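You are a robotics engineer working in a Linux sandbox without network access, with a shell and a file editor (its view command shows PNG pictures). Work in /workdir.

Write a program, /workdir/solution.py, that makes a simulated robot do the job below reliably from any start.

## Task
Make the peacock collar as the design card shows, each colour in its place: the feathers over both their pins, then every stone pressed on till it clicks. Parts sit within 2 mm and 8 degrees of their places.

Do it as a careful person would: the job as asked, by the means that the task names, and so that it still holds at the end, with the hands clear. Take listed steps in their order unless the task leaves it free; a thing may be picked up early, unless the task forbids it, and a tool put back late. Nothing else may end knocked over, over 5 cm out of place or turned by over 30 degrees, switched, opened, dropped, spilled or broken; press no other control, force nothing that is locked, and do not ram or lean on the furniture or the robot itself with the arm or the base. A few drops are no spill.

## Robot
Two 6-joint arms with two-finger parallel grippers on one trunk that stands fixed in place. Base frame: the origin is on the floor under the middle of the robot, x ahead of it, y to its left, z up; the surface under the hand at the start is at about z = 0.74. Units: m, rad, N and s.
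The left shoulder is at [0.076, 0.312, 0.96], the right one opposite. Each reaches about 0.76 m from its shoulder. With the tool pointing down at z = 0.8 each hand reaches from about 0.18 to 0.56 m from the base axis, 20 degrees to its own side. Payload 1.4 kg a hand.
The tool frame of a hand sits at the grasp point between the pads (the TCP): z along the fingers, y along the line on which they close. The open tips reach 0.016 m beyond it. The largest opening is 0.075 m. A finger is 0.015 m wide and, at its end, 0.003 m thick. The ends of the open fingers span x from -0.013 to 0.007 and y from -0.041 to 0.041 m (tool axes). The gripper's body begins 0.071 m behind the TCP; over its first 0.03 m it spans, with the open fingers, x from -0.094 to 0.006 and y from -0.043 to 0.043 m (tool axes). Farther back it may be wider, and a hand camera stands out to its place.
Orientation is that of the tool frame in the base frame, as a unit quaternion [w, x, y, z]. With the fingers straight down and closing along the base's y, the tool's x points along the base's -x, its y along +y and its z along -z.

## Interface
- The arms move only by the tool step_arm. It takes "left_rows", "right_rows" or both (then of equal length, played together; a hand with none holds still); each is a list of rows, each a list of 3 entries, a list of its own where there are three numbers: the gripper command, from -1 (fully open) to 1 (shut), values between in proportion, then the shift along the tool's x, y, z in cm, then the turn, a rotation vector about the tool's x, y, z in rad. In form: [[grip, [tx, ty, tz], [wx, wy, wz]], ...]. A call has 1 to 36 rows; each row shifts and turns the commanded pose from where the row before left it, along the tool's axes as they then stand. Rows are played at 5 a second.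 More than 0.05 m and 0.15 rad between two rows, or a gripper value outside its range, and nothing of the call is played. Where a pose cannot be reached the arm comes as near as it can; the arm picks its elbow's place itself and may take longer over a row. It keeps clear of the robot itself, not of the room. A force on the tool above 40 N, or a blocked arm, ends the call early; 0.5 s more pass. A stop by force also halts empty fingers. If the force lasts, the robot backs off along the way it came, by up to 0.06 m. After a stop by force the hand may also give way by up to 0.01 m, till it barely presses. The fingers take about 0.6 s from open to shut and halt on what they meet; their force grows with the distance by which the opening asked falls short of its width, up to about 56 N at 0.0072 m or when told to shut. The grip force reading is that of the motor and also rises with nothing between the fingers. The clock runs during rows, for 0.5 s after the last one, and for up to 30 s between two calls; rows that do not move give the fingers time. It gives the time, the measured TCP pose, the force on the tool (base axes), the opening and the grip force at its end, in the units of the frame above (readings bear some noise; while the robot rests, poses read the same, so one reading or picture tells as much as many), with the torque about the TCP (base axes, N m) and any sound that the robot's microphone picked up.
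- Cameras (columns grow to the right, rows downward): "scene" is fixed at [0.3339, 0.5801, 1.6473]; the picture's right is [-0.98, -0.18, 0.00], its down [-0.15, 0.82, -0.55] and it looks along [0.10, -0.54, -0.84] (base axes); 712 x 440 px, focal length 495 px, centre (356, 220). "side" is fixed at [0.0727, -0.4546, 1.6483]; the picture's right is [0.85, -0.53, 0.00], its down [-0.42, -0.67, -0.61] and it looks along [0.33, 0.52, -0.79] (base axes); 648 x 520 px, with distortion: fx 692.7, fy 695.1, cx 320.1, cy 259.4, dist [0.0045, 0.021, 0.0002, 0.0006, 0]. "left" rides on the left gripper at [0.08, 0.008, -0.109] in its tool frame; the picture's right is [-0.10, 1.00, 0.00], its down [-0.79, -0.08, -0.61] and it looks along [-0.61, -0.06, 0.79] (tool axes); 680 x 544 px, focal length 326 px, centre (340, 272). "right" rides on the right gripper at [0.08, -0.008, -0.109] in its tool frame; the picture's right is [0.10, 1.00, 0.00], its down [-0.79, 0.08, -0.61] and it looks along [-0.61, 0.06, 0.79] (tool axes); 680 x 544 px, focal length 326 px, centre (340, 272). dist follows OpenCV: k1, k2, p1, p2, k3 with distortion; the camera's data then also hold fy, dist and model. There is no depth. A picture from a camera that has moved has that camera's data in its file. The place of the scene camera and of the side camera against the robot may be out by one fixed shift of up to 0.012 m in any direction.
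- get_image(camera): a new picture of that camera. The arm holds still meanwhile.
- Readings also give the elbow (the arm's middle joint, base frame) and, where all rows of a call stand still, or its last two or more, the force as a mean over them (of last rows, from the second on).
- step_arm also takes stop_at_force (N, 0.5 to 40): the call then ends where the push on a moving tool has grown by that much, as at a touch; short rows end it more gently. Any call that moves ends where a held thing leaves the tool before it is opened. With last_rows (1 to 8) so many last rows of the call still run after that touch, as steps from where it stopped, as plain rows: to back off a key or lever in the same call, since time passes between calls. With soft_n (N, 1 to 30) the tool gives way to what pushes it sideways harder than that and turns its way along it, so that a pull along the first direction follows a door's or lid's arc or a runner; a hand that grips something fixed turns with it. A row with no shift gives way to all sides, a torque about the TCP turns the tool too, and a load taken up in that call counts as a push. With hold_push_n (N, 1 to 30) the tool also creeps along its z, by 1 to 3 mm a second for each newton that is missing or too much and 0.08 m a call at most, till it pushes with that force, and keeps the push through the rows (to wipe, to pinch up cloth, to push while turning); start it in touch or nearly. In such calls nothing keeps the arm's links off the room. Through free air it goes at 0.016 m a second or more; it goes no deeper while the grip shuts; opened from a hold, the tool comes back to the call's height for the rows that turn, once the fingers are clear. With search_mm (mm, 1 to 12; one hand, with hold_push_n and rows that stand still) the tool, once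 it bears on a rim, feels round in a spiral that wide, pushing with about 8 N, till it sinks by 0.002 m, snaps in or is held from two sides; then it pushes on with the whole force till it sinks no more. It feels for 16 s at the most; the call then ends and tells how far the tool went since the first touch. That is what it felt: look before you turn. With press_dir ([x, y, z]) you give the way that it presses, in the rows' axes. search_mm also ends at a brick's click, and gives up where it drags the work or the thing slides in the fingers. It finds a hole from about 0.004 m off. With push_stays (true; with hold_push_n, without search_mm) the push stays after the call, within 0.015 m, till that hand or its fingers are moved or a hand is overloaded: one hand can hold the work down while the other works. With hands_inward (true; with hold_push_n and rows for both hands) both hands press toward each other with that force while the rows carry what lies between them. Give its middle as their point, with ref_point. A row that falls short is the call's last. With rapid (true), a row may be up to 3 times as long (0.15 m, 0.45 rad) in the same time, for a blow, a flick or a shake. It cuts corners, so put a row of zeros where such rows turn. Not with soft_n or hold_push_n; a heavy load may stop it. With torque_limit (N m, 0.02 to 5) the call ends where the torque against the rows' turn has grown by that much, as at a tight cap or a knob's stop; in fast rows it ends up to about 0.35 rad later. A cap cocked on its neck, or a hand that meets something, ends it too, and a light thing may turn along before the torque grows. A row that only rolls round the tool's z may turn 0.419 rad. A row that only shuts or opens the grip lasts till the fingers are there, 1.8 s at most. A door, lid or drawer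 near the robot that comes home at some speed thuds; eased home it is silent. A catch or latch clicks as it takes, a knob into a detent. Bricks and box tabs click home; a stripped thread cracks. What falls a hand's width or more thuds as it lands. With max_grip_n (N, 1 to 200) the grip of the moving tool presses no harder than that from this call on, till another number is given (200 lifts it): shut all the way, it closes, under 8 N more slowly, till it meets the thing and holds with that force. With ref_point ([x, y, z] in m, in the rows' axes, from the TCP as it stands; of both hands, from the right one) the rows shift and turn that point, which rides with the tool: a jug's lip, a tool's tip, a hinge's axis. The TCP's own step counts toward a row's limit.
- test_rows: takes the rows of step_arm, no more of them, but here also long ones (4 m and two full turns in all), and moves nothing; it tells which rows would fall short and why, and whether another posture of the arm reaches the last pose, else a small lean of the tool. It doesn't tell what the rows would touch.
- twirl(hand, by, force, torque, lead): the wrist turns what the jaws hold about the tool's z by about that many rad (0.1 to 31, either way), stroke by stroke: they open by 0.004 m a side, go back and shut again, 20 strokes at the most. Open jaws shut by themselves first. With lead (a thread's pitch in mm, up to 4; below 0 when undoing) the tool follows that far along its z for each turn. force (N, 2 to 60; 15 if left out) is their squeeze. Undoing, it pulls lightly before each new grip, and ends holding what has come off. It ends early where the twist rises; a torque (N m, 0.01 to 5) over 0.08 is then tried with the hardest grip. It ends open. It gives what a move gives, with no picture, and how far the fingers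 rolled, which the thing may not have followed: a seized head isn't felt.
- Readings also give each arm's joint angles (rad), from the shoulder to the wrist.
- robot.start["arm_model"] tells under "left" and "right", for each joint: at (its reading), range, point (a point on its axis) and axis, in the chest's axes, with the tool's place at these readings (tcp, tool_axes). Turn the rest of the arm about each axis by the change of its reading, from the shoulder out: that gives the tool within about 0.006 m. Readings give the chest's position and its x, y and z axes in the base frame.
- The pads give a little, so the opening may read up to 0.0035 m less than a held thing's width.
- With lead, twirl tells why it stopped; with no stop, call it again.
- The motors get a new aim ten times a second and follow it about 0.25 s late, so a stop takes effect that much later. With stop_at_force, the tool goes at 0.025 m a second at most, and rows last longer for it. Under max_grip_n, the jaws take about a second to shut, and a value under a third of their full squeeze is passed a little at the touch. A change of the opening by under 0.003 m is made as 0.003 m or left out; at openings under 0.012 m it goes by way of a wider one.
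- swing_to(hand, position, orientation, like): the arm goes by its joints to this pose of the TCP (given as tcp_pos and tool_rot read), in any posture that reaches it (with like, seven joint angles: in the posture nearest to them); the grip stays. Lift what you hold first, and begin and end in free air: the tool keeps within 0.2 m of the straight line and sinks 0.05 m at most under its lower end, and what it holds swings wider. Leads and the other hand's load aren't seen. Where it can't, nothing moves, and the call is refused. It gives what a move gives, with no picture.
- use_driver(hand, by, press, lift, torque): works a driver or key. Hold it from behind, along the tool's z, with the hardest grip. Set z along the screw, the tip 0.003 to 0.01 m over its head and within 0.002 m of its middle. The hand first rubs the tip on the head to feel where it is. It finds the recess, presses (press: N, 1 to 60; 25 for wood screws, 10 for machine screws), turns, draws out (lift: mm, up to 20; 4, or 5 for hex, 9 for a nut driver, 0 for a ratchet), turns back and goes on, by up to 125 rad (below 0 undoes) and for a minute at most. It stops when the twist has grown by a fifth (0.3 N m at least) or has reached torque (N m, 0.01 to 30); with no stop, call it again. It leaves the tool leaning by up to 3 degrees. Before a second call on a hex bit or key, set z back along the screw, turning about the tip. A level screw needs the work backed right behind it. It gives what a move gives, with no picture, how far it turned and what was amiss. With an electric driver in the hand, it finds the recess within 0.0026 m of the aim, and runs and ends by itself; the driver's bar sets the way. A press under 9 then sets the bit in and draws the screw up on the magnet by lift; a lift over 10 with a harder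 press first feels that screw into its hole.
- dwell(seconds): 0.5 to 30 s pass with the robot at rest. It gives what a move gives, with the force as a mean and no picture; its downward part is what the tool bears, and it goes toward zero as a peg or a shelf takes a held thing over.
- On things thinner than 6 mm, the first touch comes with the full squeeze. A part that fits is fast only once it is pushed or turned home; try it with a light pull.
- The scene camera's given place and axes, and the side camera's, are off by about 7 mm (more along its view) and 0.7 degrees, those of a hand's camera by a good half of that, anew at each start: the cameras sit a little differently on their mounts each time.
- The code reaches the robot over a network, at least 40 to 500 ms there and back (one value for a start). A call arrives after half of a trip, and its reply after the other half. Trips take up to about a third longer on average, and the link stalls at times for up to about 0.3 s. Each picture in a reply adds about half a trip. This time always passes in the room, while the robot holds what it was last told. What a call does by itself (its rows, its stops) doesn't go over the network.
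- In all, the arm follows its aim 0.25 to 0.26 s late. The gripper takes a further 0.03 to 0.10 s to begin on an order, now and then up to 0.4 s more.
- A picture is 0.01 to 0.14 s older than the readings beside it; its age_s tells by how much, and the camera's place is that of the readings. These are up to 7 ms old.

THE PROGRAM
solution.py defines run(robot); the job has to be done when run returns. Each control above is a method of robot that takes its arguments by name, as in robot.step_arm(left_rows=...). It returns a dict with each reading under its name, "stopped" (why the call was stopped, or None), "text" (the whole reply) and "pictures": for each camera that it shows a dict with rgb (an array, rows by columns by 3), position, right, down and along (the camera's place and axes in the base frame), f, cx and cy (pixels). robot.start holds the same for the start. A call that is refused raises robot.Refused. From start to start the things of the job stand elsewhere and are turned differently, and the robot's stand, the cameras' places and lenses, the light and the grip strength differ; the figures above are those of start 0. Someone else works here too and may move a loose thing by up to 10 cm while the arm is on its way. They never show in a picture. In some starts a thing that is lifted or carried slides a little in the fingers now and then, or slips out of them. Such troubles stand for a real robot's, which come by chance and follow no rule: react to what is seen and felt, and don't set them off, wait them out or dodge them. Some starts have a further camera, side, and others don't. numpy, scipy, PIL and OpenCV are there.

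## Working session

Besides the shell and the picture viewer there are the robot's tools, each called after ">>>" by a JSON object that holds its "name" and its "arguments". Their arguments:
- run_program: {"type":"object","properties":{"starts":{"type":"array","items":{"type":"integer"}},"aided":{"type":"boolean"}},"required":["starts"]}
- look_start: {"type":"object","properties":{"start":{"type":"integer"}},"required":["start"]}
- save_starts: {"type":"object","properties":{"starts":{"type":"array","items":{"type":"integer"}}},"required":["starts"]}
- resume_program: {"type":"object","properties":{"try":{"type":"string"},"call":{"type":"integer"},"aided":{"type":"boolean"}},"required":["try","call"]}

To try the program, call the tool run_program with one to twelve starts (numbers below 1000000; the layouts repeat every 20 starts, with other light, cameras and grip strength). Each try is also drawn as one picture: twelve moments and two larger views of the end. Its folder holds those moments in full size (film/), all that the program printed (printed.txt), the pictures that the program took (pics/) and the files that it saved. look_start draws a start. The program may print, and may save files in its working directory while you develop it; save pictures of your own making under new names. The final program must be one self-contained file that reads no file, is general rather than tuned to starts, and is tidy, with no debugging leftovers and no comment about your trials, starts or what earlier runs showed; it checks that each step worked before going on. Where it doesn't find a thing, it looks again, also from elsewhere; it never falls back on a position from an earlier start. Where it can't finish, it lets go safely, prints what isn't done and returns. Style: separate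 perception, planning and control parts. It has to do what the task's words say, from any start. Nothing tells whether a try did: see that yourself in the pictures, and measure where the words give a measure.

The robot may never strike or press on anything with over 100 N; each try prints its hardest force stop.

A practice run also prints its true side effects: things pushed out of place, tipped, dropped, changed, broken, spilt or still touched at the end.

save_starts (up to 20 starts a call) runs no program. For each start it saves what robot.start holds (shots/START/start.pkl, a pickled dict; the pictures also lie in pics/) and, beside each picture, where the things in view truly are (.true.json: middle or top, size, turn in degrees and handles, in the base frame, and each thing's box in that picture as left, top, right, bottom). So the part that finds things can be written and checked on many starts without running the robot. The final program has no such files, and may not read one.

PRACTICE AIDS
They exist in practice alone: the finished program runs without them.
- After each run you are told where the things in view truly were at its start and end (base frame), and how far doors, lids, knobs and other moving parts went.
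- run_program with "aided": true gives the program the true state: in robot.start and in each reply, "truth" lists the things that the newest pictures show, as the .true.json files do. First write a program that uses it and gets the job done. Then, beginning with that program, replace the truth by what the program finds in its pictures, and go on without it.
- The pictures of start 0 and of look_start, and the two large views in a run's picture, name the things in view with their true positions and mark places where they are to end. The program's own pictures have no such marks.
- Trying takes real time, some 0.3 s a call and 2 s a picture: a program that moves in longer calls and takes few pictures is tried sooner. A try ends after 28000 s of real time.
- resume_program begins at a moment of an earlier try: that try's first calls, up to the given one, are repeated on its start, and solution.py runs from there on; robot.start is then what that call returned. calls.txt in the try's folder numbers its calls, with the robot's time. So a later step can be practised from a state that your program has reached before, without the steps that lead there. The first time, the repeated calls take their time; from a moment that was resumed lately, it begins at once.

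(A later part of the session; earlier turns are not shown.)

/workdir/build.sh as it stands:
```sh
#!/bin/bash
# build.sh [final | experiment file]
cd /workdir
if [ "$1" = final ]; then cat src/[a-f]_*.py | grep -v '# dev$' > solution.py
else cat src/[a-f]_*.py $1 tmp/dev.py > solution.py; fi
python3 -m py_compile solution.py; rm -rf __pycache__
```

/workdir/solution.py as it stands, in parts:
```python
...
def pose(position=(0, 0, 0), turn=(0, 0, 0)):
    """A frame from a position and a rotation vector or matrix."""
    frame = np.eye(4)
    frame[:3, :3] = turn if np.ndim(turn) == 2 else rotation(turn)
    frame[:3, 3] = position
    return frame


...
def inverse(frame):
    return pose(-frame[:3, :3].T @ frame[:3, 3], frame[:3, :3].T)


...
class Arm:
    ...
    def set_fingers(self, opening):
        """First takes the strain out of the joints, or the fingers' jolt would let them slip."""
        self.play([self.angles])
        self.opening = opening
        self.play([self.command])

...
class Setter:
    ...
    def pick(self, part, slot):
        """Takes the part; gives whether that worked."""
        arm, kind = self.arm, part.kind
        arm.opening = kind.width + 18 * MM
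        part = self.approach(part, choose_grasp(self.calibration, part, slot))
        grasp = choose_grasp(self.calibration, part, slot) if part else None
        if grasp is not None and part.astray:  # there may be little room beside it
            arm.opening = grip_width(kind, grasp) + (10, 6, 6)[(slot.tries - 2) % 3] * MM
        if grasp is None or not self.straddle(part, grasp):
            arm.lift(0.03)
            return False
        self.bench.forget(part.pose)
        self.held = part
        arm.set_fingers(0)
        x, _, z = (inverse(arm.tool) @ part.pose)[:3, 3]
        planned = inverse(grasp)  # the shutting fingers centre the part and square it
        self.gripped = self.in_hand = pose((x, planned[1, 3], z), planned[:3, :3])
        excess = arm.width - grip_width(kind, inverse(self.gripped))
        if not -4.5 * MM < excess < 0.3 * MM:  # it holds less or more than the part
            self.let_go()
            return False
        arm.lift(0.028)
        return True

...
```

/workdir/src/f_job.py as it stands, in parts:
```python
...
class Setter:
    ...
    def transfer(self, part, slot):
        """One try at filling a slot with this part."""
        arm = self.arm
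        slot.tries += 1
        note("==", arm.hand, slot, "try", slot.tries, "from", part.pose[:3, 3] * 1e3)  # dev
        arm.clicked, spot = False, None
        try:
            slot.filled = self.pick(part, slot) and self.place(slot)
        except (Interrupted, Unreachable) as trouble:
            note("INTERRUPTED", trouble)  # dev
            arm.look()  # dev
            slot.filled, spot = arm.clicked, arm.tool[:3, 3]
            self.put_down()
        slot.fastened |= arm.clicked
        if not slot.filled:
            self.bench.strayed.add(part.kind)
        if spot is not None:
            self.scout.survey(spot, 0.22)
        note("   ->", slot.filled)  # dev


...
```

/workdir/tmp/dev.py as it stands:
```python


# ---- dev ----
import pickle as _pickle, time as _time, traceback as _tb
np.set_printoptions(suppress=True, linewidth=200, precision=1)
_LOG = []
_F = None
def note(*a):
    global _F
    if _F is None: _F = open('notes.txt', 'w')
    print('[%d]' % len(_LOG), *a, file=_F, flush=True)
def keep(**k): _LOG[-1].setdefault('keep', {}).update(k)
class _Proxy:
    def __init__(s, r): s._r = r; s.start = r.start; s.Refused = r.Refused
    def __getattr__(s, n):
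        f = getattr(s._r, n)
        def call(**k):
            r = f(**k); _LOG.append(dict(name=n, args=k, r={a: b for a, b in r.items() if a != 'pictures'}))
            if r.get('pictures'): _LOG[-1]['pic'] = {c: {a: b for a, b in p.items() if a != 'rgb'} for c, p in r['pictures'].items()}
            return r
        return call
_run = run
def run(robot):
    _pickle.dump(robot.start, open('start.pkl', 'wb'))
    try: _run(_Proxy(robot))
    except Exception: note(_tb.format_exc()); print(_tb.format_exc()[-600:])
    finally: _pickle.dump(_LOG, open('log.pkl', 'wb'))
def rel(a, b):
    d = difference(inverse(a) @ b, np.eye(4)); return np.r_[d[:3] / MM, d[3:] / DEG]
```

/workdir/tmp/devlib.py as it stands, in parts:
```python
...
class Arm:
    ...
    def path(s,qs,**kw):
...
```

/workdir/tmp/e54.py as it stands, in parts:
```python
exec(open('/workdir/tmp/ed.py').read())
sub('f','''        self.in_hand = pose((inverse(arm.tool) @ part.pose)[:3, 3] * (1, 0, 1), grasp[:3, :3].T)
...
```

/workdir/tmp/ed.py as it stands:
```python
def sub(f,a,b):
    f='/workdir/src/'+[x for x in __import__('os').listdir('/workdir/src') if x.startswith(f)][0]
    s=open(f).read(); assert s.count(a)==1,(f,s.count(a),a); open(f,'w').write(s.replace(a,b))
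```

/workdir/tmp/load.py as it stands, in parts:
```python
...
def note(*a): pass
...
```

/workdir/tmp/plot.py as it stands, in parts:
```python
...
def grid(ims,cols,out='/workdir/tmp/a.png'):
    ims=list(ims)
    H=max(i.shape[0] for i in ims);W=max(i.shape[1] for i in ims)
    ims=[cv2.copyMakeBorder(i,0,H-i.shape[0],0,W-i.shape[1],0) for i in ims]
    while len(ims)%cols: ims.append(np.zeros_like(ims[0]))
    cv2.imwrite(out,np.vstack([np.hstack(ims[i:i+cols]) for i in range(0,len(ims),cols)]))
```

```bash
cd /workdir && cat > tmp/e55.py <<'EOF'
exec(open('/workdir/tmp/ed.py').read())
sub('f','''        self.held = part
        arm.set_fingers(0)
        x, _, z = (inverse(arm.tool) @ part.pose)[:3, 3]
        planned = inverse(grasp)  # the shutting fingers centre the part and square it
        self.gripped = self.in_hand = pose((x, planned[1, 3], z), planned[:3, :3])
''','''        self.held, self.gripped = part, inverse(grasp)
        arm.set_fingers(0)
        x, _, z = (inverse(arm.tool) @ part.pose)[:3, 3]  # sideways, the fingers have centred it
        self.gripped = self.in_hand = pose((x, self.gripped[1, 3], z), self.gripped[:3, :3])
''')
sub('f','''            note("INTERRUPTED", trouble)  # dev
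''','''            print(f"Trouble with the {slot}: {trouble}.")
            note("INTERRUPTED", trouble)  # dev
''')
EOF
python3 tmp/e55.py && ./build.sh final && awk 'length>100' solution.py; python3 tmp/unused.py; rm -rf tmp/src_v8; cp -r src tmp/src_v8; cp solution.py tmp/final_v8.py
```

```text
unused ['_', '__init__', '__str__', 'run']
undefined set()
```

>>> {"name": "run_program", "arguments": {"starts": [300,301,302,303,304,305,306,307,308,309,310,311]}}

```text
start 300: the program ran to its end; ended at 528 s after 364 calls; force stops 0; side effects: none; picture: runs/031_start300/film.png
truly, at the start (base frame, m): large feather drop middle [0.383, -0.164, 0.758], turned 178.0 degrees; feather drop middle [0.551, 0.279, 0.758], turned -180.0 degrees; feather drop middle [0.523, -0.266, 0.758], turned 178.0 degrees; feather drop middle [0.551, 0.384, 0.758], turned -180.0 degrees; feather drop middle [0.527, -0.161, 0.758], turned 178.0 degrees; feather drop middle [0.551, 0.228, 0.758], turned -180.0 degrees; feather drop middle [0.521, -0.317, 0.758], turned 178.0 degrees; feather drop middle [0.551, 0.333, 0.758], turned -180.0 degrees; feather drop middle [0.525, -0.212, 0.758], turned 178.0 degrees; snap stone middle [0.455, 0.28, 0.76], turned 90.0 degrees; snap stone middle [0.4, 0.23, 0.76], turned 90.0 degrees; snap stone middle [0.427, -0.261, 0.76], turned 88.0 degrees; snap stone middle [0.4, 0.325, 0.76], turned 90.0 degrees; snap stone middle [0.37, -0.309, 0.76], turned 88.0 degrees; snap stone middle [0.455, 0.23, 0.76], turned 90.0 degrees; snap stone middle [0.374, -0.214, 0.76], turned 88.0 degrees
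truly, at the end (base frame, m): large feather drop middle [0.394, 0.035, 0.762], turned 180.0 degrees; feather drop middle [0.463, 0.126, 0.762], turned 112.0 degrees; feather drop middle [0.409, -0.005, 0.762], turned -157.0 degrees; feather drop middle [0.431, 0.106, 0.762], turned 135.0 degrees; feather drop middle [0.43, -0.036, 0.762], turned -135.0 degrees; feather drop middle [0.409, 0.075, 0.762], turned 155.0 degrees; feather drop middle [0.462, -0.057, 0.762], turned -112.0 degrees; feather drop middle [0.5, 0.133, 0.762], turned 91.0 degrees; feather drop middle [0.499, -0.064, 0.762], turned -90.0 degrees; snap stone middle [0.391, 0.035, 0.771], turned 53.0 degrees; snap stone middle [0.401, 0.079, 0.771], turned 68.0 degrees; snap stone middle [0.458, -0.065, 0.771], turned 112.0 degrees; snap stone middle [0.425, 0.113, 0.771], turned 57.0 degrees; snap stone middle [0.424, -0.043, 0.771], turned 126.0 degrees; snap stone middle [0.459, 0.135, 0.771], turned 78.0 degrees; snap stone middle [0.4, -0.009, 0.771], turned 113.0 degrees
The collar is finished.

start 301: the program ran to its end; ended at 558 s after 378 calls; force stops 0; side effects: none; picture: runs/031_start301/film.png
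truly, at the start (base frame, m): large feather drop middle [0.386, -0.218, 0.758], turned -178.0 degrees; feather drop middle [0.52, 0.237, 0.758], turned -180.0 degrees; feather drop middle [0.532, -0.311, 0.758], turned -178.0 degrees; feather drop middle [0.52, 0.342, 0.758], turned -180.0 degrees; feather drop middle [0.529, -0.206, 0.758], turned -178.0 degrees; feather drop middle [0.52, 0.186, 0.758], turned -180.0 degrees; feather drop middle [0.534, -0.362, 0.758], turned -178.0 degrees; feather drop middle [0.52, 0.291, 0.758], turned -180.0 degrees; feather drop middle [0.531, -0.257, 0.758], turned -178.0 degrees; snap stone middle [0.423, 0.239, 0.76], turned 90.0 degrees; snap stone middle [0.368, 0.189, 0.76], turned 90.0 degrees; snap stone middle [0.436, -0.312, 0.76], turned 92.0 degrees; snap stone middle [0.368, 0.284, 0.76], turned 90.0 degrees; snap stone middle [0.382, -0.363, 0.76], turned 92.0 degrees; snap stone middle [0.423, 0.189, 0.76], turned 90.0 degrees; snap stone middle [0.38, -0.268, 0.76], turned 92.0 degrees
truly, at the end (base frame, m): large feather drop middle [0.395, -0.015, 0.762], turned -180.0 degrees; feather drop middle [0.462, 0.076, 0.762], turned 113.0 degrees; feather drop middle [0.41, -0.055, 0.762], turned -155.0 degrees; feather drop middle [0.431, 0.056, 0.762], turned 135.0 degrees; feather drop middle [0.432, -0.086, 0.762], turned -133.0 degrees; feather drop middle [0.409, 0.025, 0.762], turned 157.0 degrees; feather drop middle [0.464, -0.106, 0.762], turned -111.0 degrees; feather drop middle [0.499, 0.085, 0.762], turned 90.0 degrees; feather drop middle [0.501, -0.113, 0.762], turned -89.0 degrees; snap stone middle [0.392, -0.016, 0.771], turned 56.0 degrees; snap stone middle [0.401, 0.028, 0.771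], turned 71.0 degrees; snap stone middle [0.461, -0.115, 0.771], turned 117.0 degrees; snap stone middle [0.424, 0.062, 0.771], turned 60.0 degrees; snap stone middle [0.426, -0.093, 0.771], turned 132.0 degrees; snap stone middle [0.458, 0.085, 0.771], turned 79.0 degrees; snap stone middle [0.402, -0.059, 0.771], turned 120.0 degrees
The collar is finished.

start 302: the program ran to its end; ended at 574 s after 365 calls; force stops 0; side effects: none; picture: runs/031_start302/film.png
truly, at the start (base frame, m): large feather drop middle [0.398, -0.227, 0.758], turned -179.0 degrees; feather drop middle [0.556, 0.261, 0.758], turned -177.0 degrees; feather drop middle [0.543, -0.321, 0.758], turned -179.0 degrees; feather drop middle [0.55, 0.366, 0.758], turned -177.0 degrees; feather drop middle [0.541, -0.216, 0.758], turned -179.0 degrees; feather drop middle [0.558, 0.211, 0.758], turned -177.0 degrees; feather drop middle [0.544, -0.372, 0.758], turned -179.0 degrees; feather drop middle [0.553, 0.315, 0.758], turned -177.0 degrees; feather drop middle [0.542, -0.267, 0.758], turned -179.0 degrees; snap stone middle [0.459, 0.259, 0.76], turned 93.0 degrees; snap stone middle [0.407, 0.206, 0.76], turned 93.0 degrees; snap stone middle [0.446, -0.321, 0.76], turned 91.0 degrees; snap stone middle [0.402, 0.301, 0.76], turned 93.0 degrees; snap stone middle [0.392, -0.372, 0.76], turned 91.0 degrees; snap stone middle [0.462, 0.209, 0.76], turned 93.0 degrees; snap stone middle [0.391, -0.277, 0.76], turned 91.0 degrees
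truly, at the end (base frame, m): large feather drop middle [0.395, -0.016, 0.762], turned 180.0 degrees; feather drop middle [0.462, 0.076, 0.762], turned 113.0 degrees; feather drop middle [0.409, -0.055, 0.762], turned -156.0 degrees; feather drop middle [0.431, 0.055, 0.762], turned 135.0 degrees; feather drop middle [0.431, -0.086, 0.762], turned -133.0 degrees; feather drop middle [0.409, 0.025, 0.762], turned 156.0 degrees; feather drop middle [0.463, -0.106, 0.762], turned -111.0 degrees; feather drop middle [0.499, 0.084, 0.762], turned 91.0 degrees; feather drop middle [0.5, -0.114, 0.762], turned -91.0 degrees; snap stone middle [0.392, -0.015, 0.771], turned 54.0 degrees; snap stone middle [0.401, 0.029, 0.771], turned 69.0 degrees; snap stone middle [0.459, -0.115, 0.771], turned 121.0 degrees; snap stone middle [0.424, 0.062, 0.771], turned 59.0 degrees; snap stone middle [0.425, -0.093, 0.771], turned 135.0 degrees; snap stone middle [0.459, 0.085, 0.771], turned 77.0 degrees; snap stone middle [0.401, -0.059, 0.771], turned 124.0 degrees
The collar is finished.

start 303: the program ran to its end; ended at 573 s after 378 calls; force stops 0; side effects: none; picture: runs/031_start303/film.png
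truly, at the start (base frame, m): large feather drop middle [0.283, -0.187, 0.758], turned -176.0 degrees; feather drop middle [0.44, 0.276, 0.758], turned 178.0 degrees; feather drop middle [0.433, -0.274, 0.758], turned -176.0 degrees; feather drop middle [0.443, 0.381, 0.758], turned 178.0 degrees; feather drop middle [0.426, -0.17, 0.758], turned -176.0 degrees; feather drop middle [0.439, 0.225, 0.758], turned 178.0 degrees; feather drop middle [0.436, -0.325, 0.758], turned -176.0 degrees; feather drop middle [0.442, 0.33, 0.758], turned 178.0 degrees; feather drop middle [0.429, -0.221, 0.758], turned -176.0 degrees; snap stone middle [0.344, 0.28, 0.76], turned 88.0 degrees; snap stone middle [0.288, 0.232, 0.76], turned 88.0 degrees; snap stone middle [0.337, -0.279, 0.76], turned 94.0 degrees; snap stone middle [0.29, 0.327, 0.76], turned 88.0 degrees; snap stone middle [0.285, -0.332, 0.76], turned 94.0 degrees; snap stone middle [0.343, 0.23, 0.76], turned 88.0 degrees; snap stone middle [0.279, -0.238, 0.76], turned 94.0 degrees
truly, at the end (base frame, m): large feather drop middle [0.294, 0.034, 0.762], turned -179.0 degrees; feather drop middle [0.363, 0.126, 0.762], turned 111.0 degrees; feather drop middle [0.31, -0.006, 0.762], turned -156.0 degrees; feather drop middle [0.331, 0.105, 0.762], turned 133.0 degrees; feather drop middle [0.331, -0.037, 0.762], turned -135.0 degrees; feather drop middle [0.309, 0.074, 0.762], turned 157.0 degrees; feather drop middle [0.363, -0.057, 0.762], turned -112.0 degrees; feather drop middle [0.4, 0.133, 0.762], turned 89.0 degrees; feather drop middle [0.4, -0.064, 0.762], turned -90.0 degrees; snap stone middle [0.292, 0.034, 0.771], turned 43.0 degrees; snap stone middle [0.301, 0.078, 0.771], turned 62.0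 degrees; snap stone middle [0.359, -0.066, 0.771], turned 127.0 degrees; snap stone middle [0.325, 0.112, 0.771], turned 45.0 degrees; snap stone middle [0.325, -0.043, 0.771], turned 145.0 degrees; snap stone middle [0.359, 0.134, 0.771], turned 73.0 degrees; snap stone middle [0.301, -0.01, 0.771], turned 128.0 degrees
The collar is finished.

start 304: the program ran to its end; ended at 644 s after 372 calls; force stops 0; side effects: none; picture: runs/031_start304/film.png
truly, at the start (base frame, m): large feather drop middle [0.323, -0.281, 0.758], turned 177.0 degrees; feather drop middle [0.467, 0.18, 0.758], turned -179.0 degrees; feather drop middle [0.462, -0.384, 0.758], turned 177.0 degrees; feather drop middle [0.465, 0.285, 0.758], turned -179.0 degrees; feather drop middle [0.467, -0.279, 0.758], turned 177.0 degrees; feather drop middle [0.468, 0.129, 0.758], turned -179.0 degrees; feather drop middle [0.459, -0.435, 0.758], turned 177.0 degrees; feather drop middle [0.466, 0.234, 0.758], turned -179.0 degrees; feather drop middle [0.464, -0.33, 0.758], turned 177.0 degrees; snap stone middle [0.371, 0.181, 0.76], turned 91.0 degrees; snap stone middle [0.317, 0.129, 0.76], turned 91.0 degrees; snap stone middle [0.366, -0.378, 0.76], turned 87.0 degrees; snap stone middle [0.315, 0.224, 0.76], turned 91.0 degrees; snap stone middle [0.308, -0.425, 0.76], turned 87.0 degrees; snap stone middle [0.372, 0.131, 0.76], turned 91.0 degrees; snap stone middle [0.313, -0.33, 0.76], turned 87.0 degrees
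truly, at the end (base frame, m): large feather drop middle [0.295, -0.064, 0.762], turned 179.0 degrees; feather drop middle [0.364, 0.027, 0.762], turned 110.0 degrees; feather drop middle [0.309, -0.103, 0.762], turned -156.0 degrees; feather drop middle [0.333, 0.007, 0.762], turned 134.0 degrees; feather drop middle [0.33, -0.135, 0.762], turned -135.0 degrees; feather drop middle [0.311, -0.024, 0.762], turned 154.0 degrees; feather drop middle [0.362, -0.156, 0.762], turned -113.0 degrees; feather drop middle [0.402, 0.034, 0.762], turned 88.0 degrees; feather drop middle [0.399, -0.164, 0.762], turned -91.0 degrees; snap stone middle [0.292, -0.063, 0.771], turned 53.0 degrees; snap stone middle [0.302, -0.02, 0.771], turned 70.0 degrees; snap stone middle [0.358, -0.165, 0.771], turned 124.0 degrees; snap stone middle [0.326, 0.014, 0.771], turned 59.0 degrees; snap stone middle [0.324, -0.142, 0.771], turned 143.0 degrees; snap stone middle [0.361, 0.036, 0.771], turned 77.0 degrees; snap stone middle [0.301, -0.107, 0.771], turned 132.0 degrees
The collar is finished.

start 305: the program ran to its end; ended at 555 s after 373 calls; force stops 0; side effects: none; picture: runs/031_start305/film.png
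truly, at the start (base frame, m): large feather drop middle [0.31, -0.273, 0.758], turned -179.0 degrees; feather drop middle [0.463, 0.184, 0.758], turned 177.0 degrees; feather drop middle [0.455, -0.367, 0.758], turned -179.0 degrees; feather drop middle [0.469, 0.289, 0.758], turned 177.0 degrees; feather drop middle [0.453, -0.262, 0.758], turned -179.0 degrees; feather drop middle [0.461, 0.133, 0.758], turned 177.0 degrees; feather drop middle [0.457, -0.418, 0.758], turned -179.0 degrees; feather drop middle [0.466, 0.238, 0.758], turned 177.0 degrees; feather drop middle [0.454, -0.313, 0.758], turned -179.0 degrees; snap stone middle [0.367, 0.191, 0.76], turned 87.0 degrees; snap stone middle [0.31, 0.144, 0.76], turned 87.0 degrees; snap stone middle [0.359, -0.367, 0.76], turned 91.0 degrees; snap stone middle [0.315, 0.239, 0.76], turned 87.0 degrees; snap stone middle [0.305, -0.418, 0.76], turned 91.0 degrees; snap stone middle [0.365, 0.141, 0.76], turned 87.0 degrees; snap stone middle [0.303, -0.323, 0.76], turned 91.0 degrees
truly, at the end (base frame, m): large feather drop middle [0.295, -0.064, 0.762], turned 179.0 degrees; feather drop middle [0.364, 0.027, 0.762], turned 112.0 degrees; feather drop middle [0.309, -0.104, 0.762], turned -158.0 degrees; feather drop middle [0.332, 0.007, 0.762], turned 133.0 degrees; feather drop middle [0.331, -0.136, 0.762], turned -134.0 degrees; feather drop middle [0.31, -0.024, 0.762], turned 154.0 degrees; feather drop middle [0.362, -0.156, 0.762], turned -113.0 degrees; feather drop middle [0.401, 0.034, 0.762], turned 90.0 degrees; feather drop middle [0.399, -0.164, 0.762], turned -91.0 degrees; snap stone middle [0.292, -0.064, 0.771], turned 48.0 degrees; snap stone middle [0.301, -0.02, 0.771],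 turned 64.0 degrees; snap stone middle [0.358, -0.165, 0.771], turned 128.0 degrees; snap stone middle [0.325, 0.013, 0.771], turned 52.0 degrees; snap stone middle [0.324, -0.142, 0.771], turned 148.0 degrees; snap stone middle [0.36, 0.036, 0.771], turned 73.0 degrees; snap stone middle [0.301, -0.108, 0.771], turned 136.0 degrees
The collar is finished.

start 306: the program ran to its end; ended at 594 s after 418 calls; force stops 0; side effects: none; picture: runs/031_start306/film.png
truly, at the start (base frame, m): large feather drop middle [0.316, -0.219, 0.758], turned -180.0 degrees; feather drop middle [0.459, 0.234, 0.758], turned 178.0 degrees; feather drop middle [0.46, -0.315, 0.758], turned -180.0 degrees; feather drop middle [0.463, 0.339, 0.758], turned 178.0 degrees; feather drop middle [0.46, -0.21, 0.758], turned -180.0 degrees; feather drop middle [0.457, 0.183, 0.758], turned 178.0 degrees; feather drop middle [0.461, -0.366, 0.758], turned -180.0 degrees; feather drop middle [0.461, 0.288, 0.758], turned 178.0 degrees; feather drop middle [0.46, -0.261, 0.758], turned -180.0 degrees; snap stone middle [0.363, 0.239, 0.76], turned 88.0 degrees; snap stone middle [0.306, 0.191, 0.76], turned 88.0 degrees; snap stone middle [0.364, -0.314, 0.76], turned 90.0 degrees; snap stone middle [0.309, 0.286, 0.76], turned 88.0 degrees; snap stone middle [0.309, -0.364, 0.76], turned 90.0 degrees; snap stone middle [0.361, 0.189, 0.76], turned 88.0 degrees; snap stone middle [0.309, -0.269, 0.76], turned 90.0 degrees
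truly, at the end (base frame, m): large feather drop middle [0.295, -0.014, 0.762], turned 180.0 degrees; feather drop middle [0.364, 0.076, 0.762], turned 110.0 degrees; feather drop middle [0.31, -0.055, 0.762], turned -155.0 degrees; feather drop middle [0.332, 0.056, 0.762], turned 134.0 degrees; feather drop middle [0.331, -0.086, 0.762], turned -134.0 degrees; feather drop middle [0.31, 0.026, 0.762], turned 156.0 degrees; feather drop middle [0.363, -0.106, 0.762], turned -112.0 degrees; feather drop middle [0.401, 0.083, 0.762], turned 88.0 degrees; feather drop middle [0.4, -0.114, 0.762], turned -91.0 degrees; snap stone middle [0.292, -0.014, 0.771], turned 45.0 degrees; snap stone middle [0.302, 0.03, 0.771], turned 64.0 degrees; snap stone middle [0.359, -0.115, 0.771], turned 125.0 degrees; snap stone middle [0.326, 0.063, 0.771], turned 49.0 degrees; snap stone middle [0.324, -0.092, 0.771], turned 144.0 degrees; snap stone middle [0.361, 0.085, 0.771], turned 73.0 degrees; snap stone middle [0.301, -0.058, 0.771], turned 125.0 degrees
Trouble with the green feather on ray 8: stopped in row 4 (right hand): the held thing left the tool; the commanded pose is now the measured one.
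The collar is finished.

start 307: the program ran to its end; ended at 598 s after 360 calls; force stops 0; side effects: none; picture: runs/031_start307/film.png
truly, at the start (base frame, m): large feather drop middle [0.276, -0.145, 0.758], turned -177.0 degrees; feather drop middle [0.462, 0.358, 0.758], turned -177.0 degrees; feather drop middle [0.424, -0.235, 0.758], turned -177.0 degrees; feather drop middle [0.458, 0.463, 0.758], turned -177.0 degrees; feather drop middle [0.419, -0.13, 0.758], turned -177.0 degrees; feather drop middle [0.465, 0.307, 0.758], turned -177.0 degrees; feather drop middle [0.427, -0.285, 0.758], turned -177.0 degrees; feather drop middle [0.46, 0.412, 0.758], turned -177.0 degrees; feather drop middle [0.422, -0.181, 0.758], turned -177.0 degrees; snap stone middle [0.366, 0.355, 0.76], turned 93.0 degrees; snap stone middle [0.313, 0.303, 0.76], turned 93.0 degrees; snap stone middle [0.328, -0.237, 0.76], turned 93.0 degrees; snap stone middle [0.309, 0.398, 0.76], turned 93.0 degrees; snap stone middle [0.276, -0.29, 0.76], turned 93.0 degrees; snap stone middle [0.368, 0.306, 0.76], turned 93.0 degrees; snap stone middle [0.271, -0.195, 0.76], turned 93.0 degrees
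truly, at the end (base frame, m): large feather drop middle [0.296, 0.085, 0.762], turned 180.0 degrees; feather drop middle [0.363, 0.177, 0.762], turned 111.0 degrees; feather drop middle [0.311, 0.044, 0.762], turned -154.0 degrees; feather drop middle [0.332, 0.156, 0.762], turned 134.0 degrees; feather drop middle [0.333, 0.014, 0.762], turned -132.0 degrees; feather drop middle [0.31, 0.125, 0.762], turned 156.0 degrees; feather drop middle [0.365, -0.006, 0.762], turned -112.0 degrees; feather drop middle [0.4, 0.184, 0.762], turned 92.0 degrees; feather drop middle [0.402, -0.013, 0.762], turned -89.0 degrees; snap stone middle [0.293, 0.084, 0.771], turned 41.0 degrees; snap stone middle [0.301, 0.128, 0.771], turned 58.0 degrees; snap stone middle [0.362, -0.015, 0.771], turned 124.0 degrees; snap stone middle [0.325, 0.162, 0.771], turned 46.0 degrees; snap stone middle [0.327, 0.007, 0.771], turned 141.0 degrees; snap stone middle [0.359, 0.185, 0.771], turned 72.0 degrees; snap stone middle [0.303, 0.04, 0.771], turned 119.0 degrees
The collar is finished.

start 308: the program ran to its end; ended at 580 s after 394 calls; force stops 0; side effects: none; picture: runs/031_start308/film.png
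truly, at the start (base frame, m): large feather drop middle [0.308, -0.339, 0.758], turned -175.0 degrees; feather drop middle [0.46, 0.143, 0.758], turned 175.0 degrees; feather drop middle [0.459, -0.424, 0.758], turned -175.0 degrees; feather drop middle [0.468, 0.248, 0.758], turned 175.0 degrees; feather drop middle [0.45, -0.319, 0.758], turned -175.0 degrees; feather drop middle [0.456, 0.093, 0.758], turned 175.0 degrees; feather drop middle [0.463, -0.475, 0.758], turned -175.0 degrees; feather drop middle [0.464, 0.197, 0.758], turned 175.0 degrees; feather drop middle [0.455, -0.37, 0.758], turned -175.0 degrees; snap stone middle [0.364, 0.153, 0.76], turned 85.0 degrees; snap stone middle [0.305, 0.108, 0.76], turned 85.0 degrees; snap stone middle [0.363, -0.43, 0.76], turned 95.0 degrees; snap stone middle [0.313, 0.202, 0.76], turned 85.0 degrees; snap stone middle [0.312, -0.484, 0.76], turned 95.0 degrees; snap stone middle [0.36, 0.103, 0.76], turned 85.0 degrees; snap stone middle [0.304, -0.39, 0.76], turned 95.0 degrees
truly, at the end (base frame, m): large feather drop middle [0.295, -0.114, 0.762], turned 179.0 degrees; feather drop middle [0.365, -0.023, 0.762], turned 111.0 degrees; feather drop middle [0.309, -0.154, 0.762], turned -158.0 degrees; feather drop middle [0.332, -0.043, 0.762], turned 132.0 degrees; feather drop middle [0.33, -0.185, 0.762], turned -135.0 degrees; feather drop middle [0.31, -0.073, 0.762], turned 156.0 degrees; feather drop middle [0.361, -0.206, 0.762], turned -113.0 degrees; feather drop middle [0.401, -0.016, 0.762], turned 89.0 degrees; feather drop middle [0.398, -0.214, 0.762], turned -91.0 degrees; snap stone middle [0.292, -0.114, 0.771], turned 51.0 degrees; snap stone middle [0.302, -0.07, 0.771], turned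 64.0 degrees; snap stone middle [0.358, -0.215, 0.771], turned 135.0 degrees; snap stone middle [0.326, -0.036, 0.771], turned 54.0 degrees; snap stone middle [0.323, -0.192, 0.771], turned 155.0 degrees; snap stone middle [0.361, -0.015, 0.771], turned 72.0 degrees; snap stone middle [0.3, -0.158, 0.771], turned 147.0 degrees
The collar is finished.

start 309: the program ran to its end; ended at 532 s after 379 calls; force stops 0; side effects: none; picture: runs/031_start309/film.png
truly, at the start (base frame, m): large feather drop middle [0.335, -0.285, 0.758], turned -179.0 degrees; feather drop middle [0.514, 0.184, 0.758], turned -177.0 degrees; feather drop middle [0.481, -0.379, 0.758], turned -179.0 degrees; feather drop middle [0.51, 0.289, 0.758], turned -177.0 degrees; feather drop middle [0.479, -0.274, 0.758], turned -179.0 degrees; feather drop middle [0.517, 0.133, 0.758], turned -177.0 degrees; feather drop middle [0.482, -0.43, 0.758], turned -179.0 degrees; feather drop middle [0.512, 0.238, 0.758], turned -177.0 degrees; feather drop middle [0.48, -0.325, 0.758], turned -179.0 degrees; snap stone middle [0.418, 0.182, 0.76], turned 93.0 degrees; snap stone middle [0.365, 0.129, 0.76], turned 93.0 degrees; snap stone middle [0.385, -0.379, 0.76], turned 91.0 degrees; snap stone middle [0.361, 0.224, 0.76], turned 93.0 degrees; snap stone middle [0.331, -0.43, 0.76], turned 91.0 degrees; snap stone middle [0.42, 0.132, 0.76], turned 93.0 degrees; snap stone middle [0.329, -0.335, 0.76], turned 91.0 degrees
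truly, at the end (base frame, m): large feather drop middle [0.345, -0.066, 0.762], turned 180.0 degrees; feather drop middle [0.413, 0.026, 0.762], turned 111.0 degrees; feather drop middle [0.36, -0.106, 0.762], turned -156.0 degrees; feather drop middle [0.382, 0.005, 0.762], turned 134.0 degrees; feather drop middle [0.381, -0.136, 0.762], turned -134.0 degrees; feather drop middle [0.36, -0.025, 0.762], turned 155.0 degrees; feather drop middle [0.413, -0.157, 0.762], turned -113.0 degrees; feather drop middle [0.45, 0.033, 0.762], turned 89.0 degrees; feather drop middle [0.45, -0.164, 0.762], turned -90.0 degrees; snap stone middle [0.342, -0.065, 0.771], turned 58.0 degrees; snap stone middle [0.351, -0.022, 0.771], turned 72.0 degrees; snap stone middle [0.409, -0.166, 0.771], turned 127.0 degrees; snap stone middle [0.375, 0.012, 0.771], turned 63.0 degrees; snap stone middle [0.375, -0.143, 0.771], turned 146.0 degrees; snap stone middle [0.41, 0.034, 0.771], turned 79.0 degrees; snap stone middle [0.351, -0.109, 0.771], turned 135.0 degrees
The collar is finished.

start 310: the program ran to its end; ended at 542 s after 370 calls; force stops 0; side effects: none; picture: runs/031_start310/film.png
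truly, at the start (base frame, m): large feather drop middle [0.316, -0.222, 0.758], turned 175.0 degrees; feather drop middle [0.441, 0.238, 0.758], turned 175.0 degrees; feather drop middle [0.45, -0.332, 0.758], turned 175.0 degrees; feather drop middle [0.451, 0.343, 0.758], turned 175.0 degrees; feather drop middle [0.459, -0.227, 0.758], turned 175.0 degrees; feather drop middle [0.436, 0.187, 0.758], turned 175.0 degrees; feather drop middle [0.445, -0.382, 0.758], turned 175.0 degrees; feather drop middle [0.446, 0.292, 0.758], turned 175.0 degrees; feather drop middle [0.455, -0.278, 0.758], turned 175.0 degrees; snap stone middle [0.345, 0.249, 0.76], turned 85.0 degrees; snap stone middle [0.286, 0.205, 0.76], turned 85.0 degrees; snap stone middle [0.354, -0.321, 0.76], turned 85.0 degrees; snap stone middle [0.295, 0.299, 0.76], turned 85.0 degrees; snap stone middle [0.295, -0.365, 0.76], turned 85.0 degrees; snap stone middle [0.341, 0.2, 0.76], turned 85.0 degrees; snap stone middle [0.303, -0.271, 0.76], turned 85.0 degrees
truly, at the end (base frame, m): large feather drop middle [0.295, -0.016, 0.762], turned -179.0 degrees; feather drop middle [0.362, 0.076, 0.762], turned 114.0 degrees; feather drop middle [0.31, -0.056, 0.762], turned -156.0 degrees; feather drop middle [0.33, 0.055, 0.762], turned 135.0 degrees; feather drop middle [0.333, -0.087, 0.762], turned -132.0 degrees; feather drop middle [0.31, 0.024, 0.762], turned 157.0 degrees; feather drop middle [0.364, -0.107, 0.762], turned -110.0 degrees; feather drop middle [0.399, 0.084, 0.762], turned 91.0 degrees; feather drop middle [0.402, -0.113, 0.762], turned -90.0 degrees; snap stone middle [0.292, -0.016, 0.771], turned 40.0 degrees; snap stone middle [0.301, 0.028, 0.771], turned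 58.0 degrees; snap stone middle [0.361, -0.115, 0.771], turned 119.0 degrees; snap stone middle [0.324, 0.062, 0.771], turned 41.0 degrees; snap stone middle [0.326, -0.093, 0.771], turned 138.0 degrees; snap stone middle [0.358, 0.085, 0.771], turned 68.0 degrees; snap stone middle [0.302, -0.06, 0.771], turned 123.0 degrees
The collar is finished.

start 311: the program ran to its end; ended at 555 s after 382 calls; force stops 0; side effects: none; picture: runs/031_start311/film.png
truly, at the start (base frame, m): large feather drop middle [0.376, -0.222, 0.758], turned 177.0 degrees; feather drop middle [0.492, 0.233, 0.758], turned -178.0 degrees; feather drop middle [0.515, -0.326, 0.758], turned 177.0 degrees; feather drop middle [0.489, 0.338, 0.758], turned -178.0 degrees; feather drop middle [0.52, -0.221, 0.758], turned 177.0 degrees; feather drop middle [0.494, 0.182, 0.758], turned -178.0 degrees; feather drop middle [0.513, -0.376, 0.758], turned 177.0 degrees; feather drop middle [0.49, 0.287, 0.758], turned -178.0 degrees; feather drop middle [0.517, -0.272, 0.758], turned 177.0 degrees; snap stone middle [0.396, 0.233, 0.76], turned 92.0 degrees; snap stone middle [0.342, 0.181, 0.76], turned 92.0 degrees; snap stone middle [0.419, -0.319, 0.76], turned 87.0 degrees; snap stone middle [0.339, 0.276, 0.76], turned 92.0 degrees; snap stone middle [0.361, -0.366, 0.76], turned 87.0 degrees; snap stone middle [0.397, 0.183, 0.76], turned 92.0 degrees; snap stone middle [0.366, -0.271, 0.76], turned 87.0 degrees
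truly, at the end (base frame, m): large feather drop middle [0.345, -0.016, 0.762], turned 180.0 degrees; feather drop middle [0.413, 0.076, 0.762], turned 112.0 degrees; feather drop middle [0.36, -0.056, 0.762], turned -156.0 degrees; feather drop middle [0.382, 0.055, 0.762], turned 133.0 degrees; feather drop middle [0.382, -0.086, 0.762], turned -134.0 degrees; feather drop middle [0.36, 0.025, 0.762], turned 156.0 degrees; feather drop middle [0.413, -0.107, 0.762], turned -111.0 degrees; feather drop middle [0.45, 0.083, 0.762], turned 89.0 degrees; feather drop middle [0.449, -0.114, 0.762], turned -90.0 degrees; snap stone middle [0.342, -0.015, 0.771], turned 55.0 degrees; snap stone middle [0.352, 0.029, 0.771], turned 71.0 degrees; snap stone middle [0.409, -0.116, 0.771], turned 119.0 degrees; snap stone middle [0.375, 0.062, 0.771], turned 60.0 degrees; snap stone middle [0.375, -0.093, 0.771], turned 135.0 degrees; snap stone middle [0.41, 0.085, 0.771], turned 79.0 degrees; snap stone middle [0.351, -0.059, 0.771], turned 122.0 degrees
The collar is finished.
```

```bash
cd /workdir && cat > tmp/t63.py <<'EOF'
import sys,glob,os,cv2,numpy as np
sys.path.insert(0,'/workdir/tmp')
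from plot import grid
ims=[]
for d in sorted(glob.glob(f'/workdir/runs/{sys.argv[1]}_start*')):
    fs=sorted(glob.glob(d+'/pics/*.png'),key=lambda f:int(os.path.basename(f).split('_')[0]))
    im=cv2.imread(fs[-1])[20:330,120:560];im=(255*(im/255.)**0.85).astype(np.uint8)
    cv2.putText(im,d.split('_')[-1],(3,16),0,0.55,(0,255,255),1);ims.append(im)
grid(ims,4)
EOF
python3 tmp/t63.py 031
```

```text
(no output)
```

View /workdir/tmp/a.png

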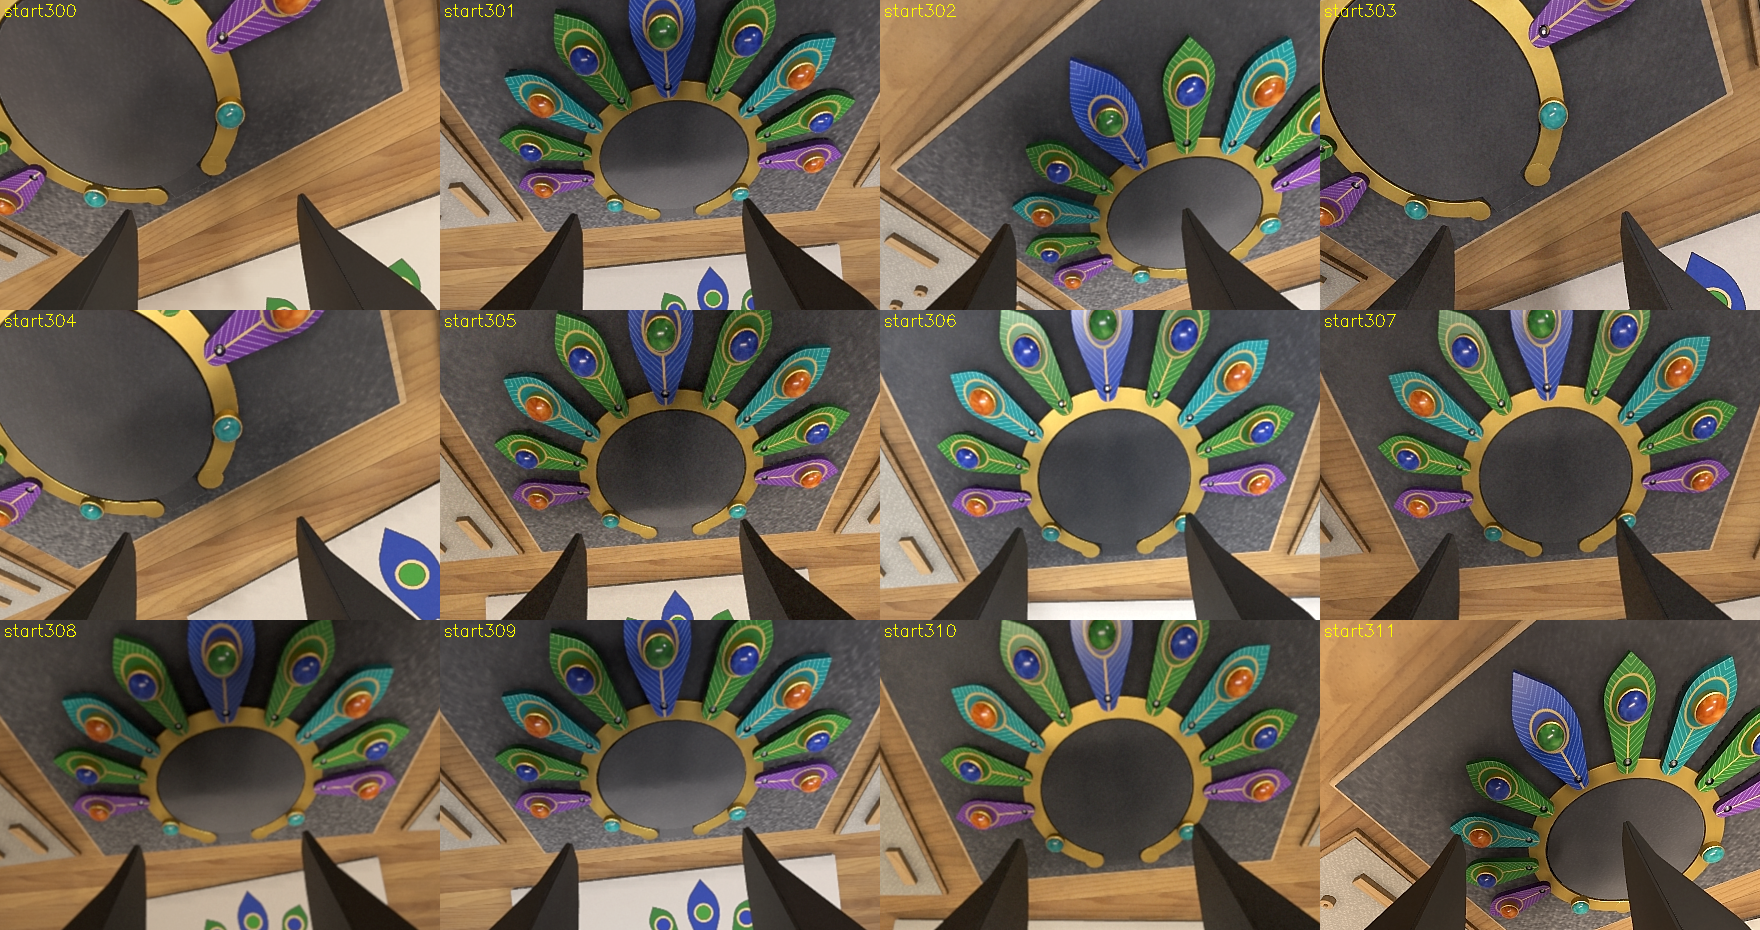

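```bash
cd /workdir && cmp solution.py tmp/final_v8.py && echo same && wc -l solution.py && cat tmp/t63.py && ls | head -50
```

```text
same
1690 solution.py
import sys,glob,os,cv2,numpy as np
sys.path.insert(0,'/workdir/tmp')
from plot import grid
ims=[]
for d in sorted(glob.glob(f'/workdir/runs/{sys.argv[1]}_start*')):
    fs=sorted(glob.glob(d+'/pics/*.png'),key=lambda f:int(os.path.basename(f).split('_')[0]))
    im=cv2.imread(fs[-1])[20:330,120:560];im=(255*(im/255.)**0.85).astype(np.uint8)
    cv2.putText(im,d.split('_')[-1],(3,16),0,0.55,(0,255,255),1);ims.append(im)
grid(ims,4)
build.sh
pics
runs
shots
solution.py
src
start0
tmp
```

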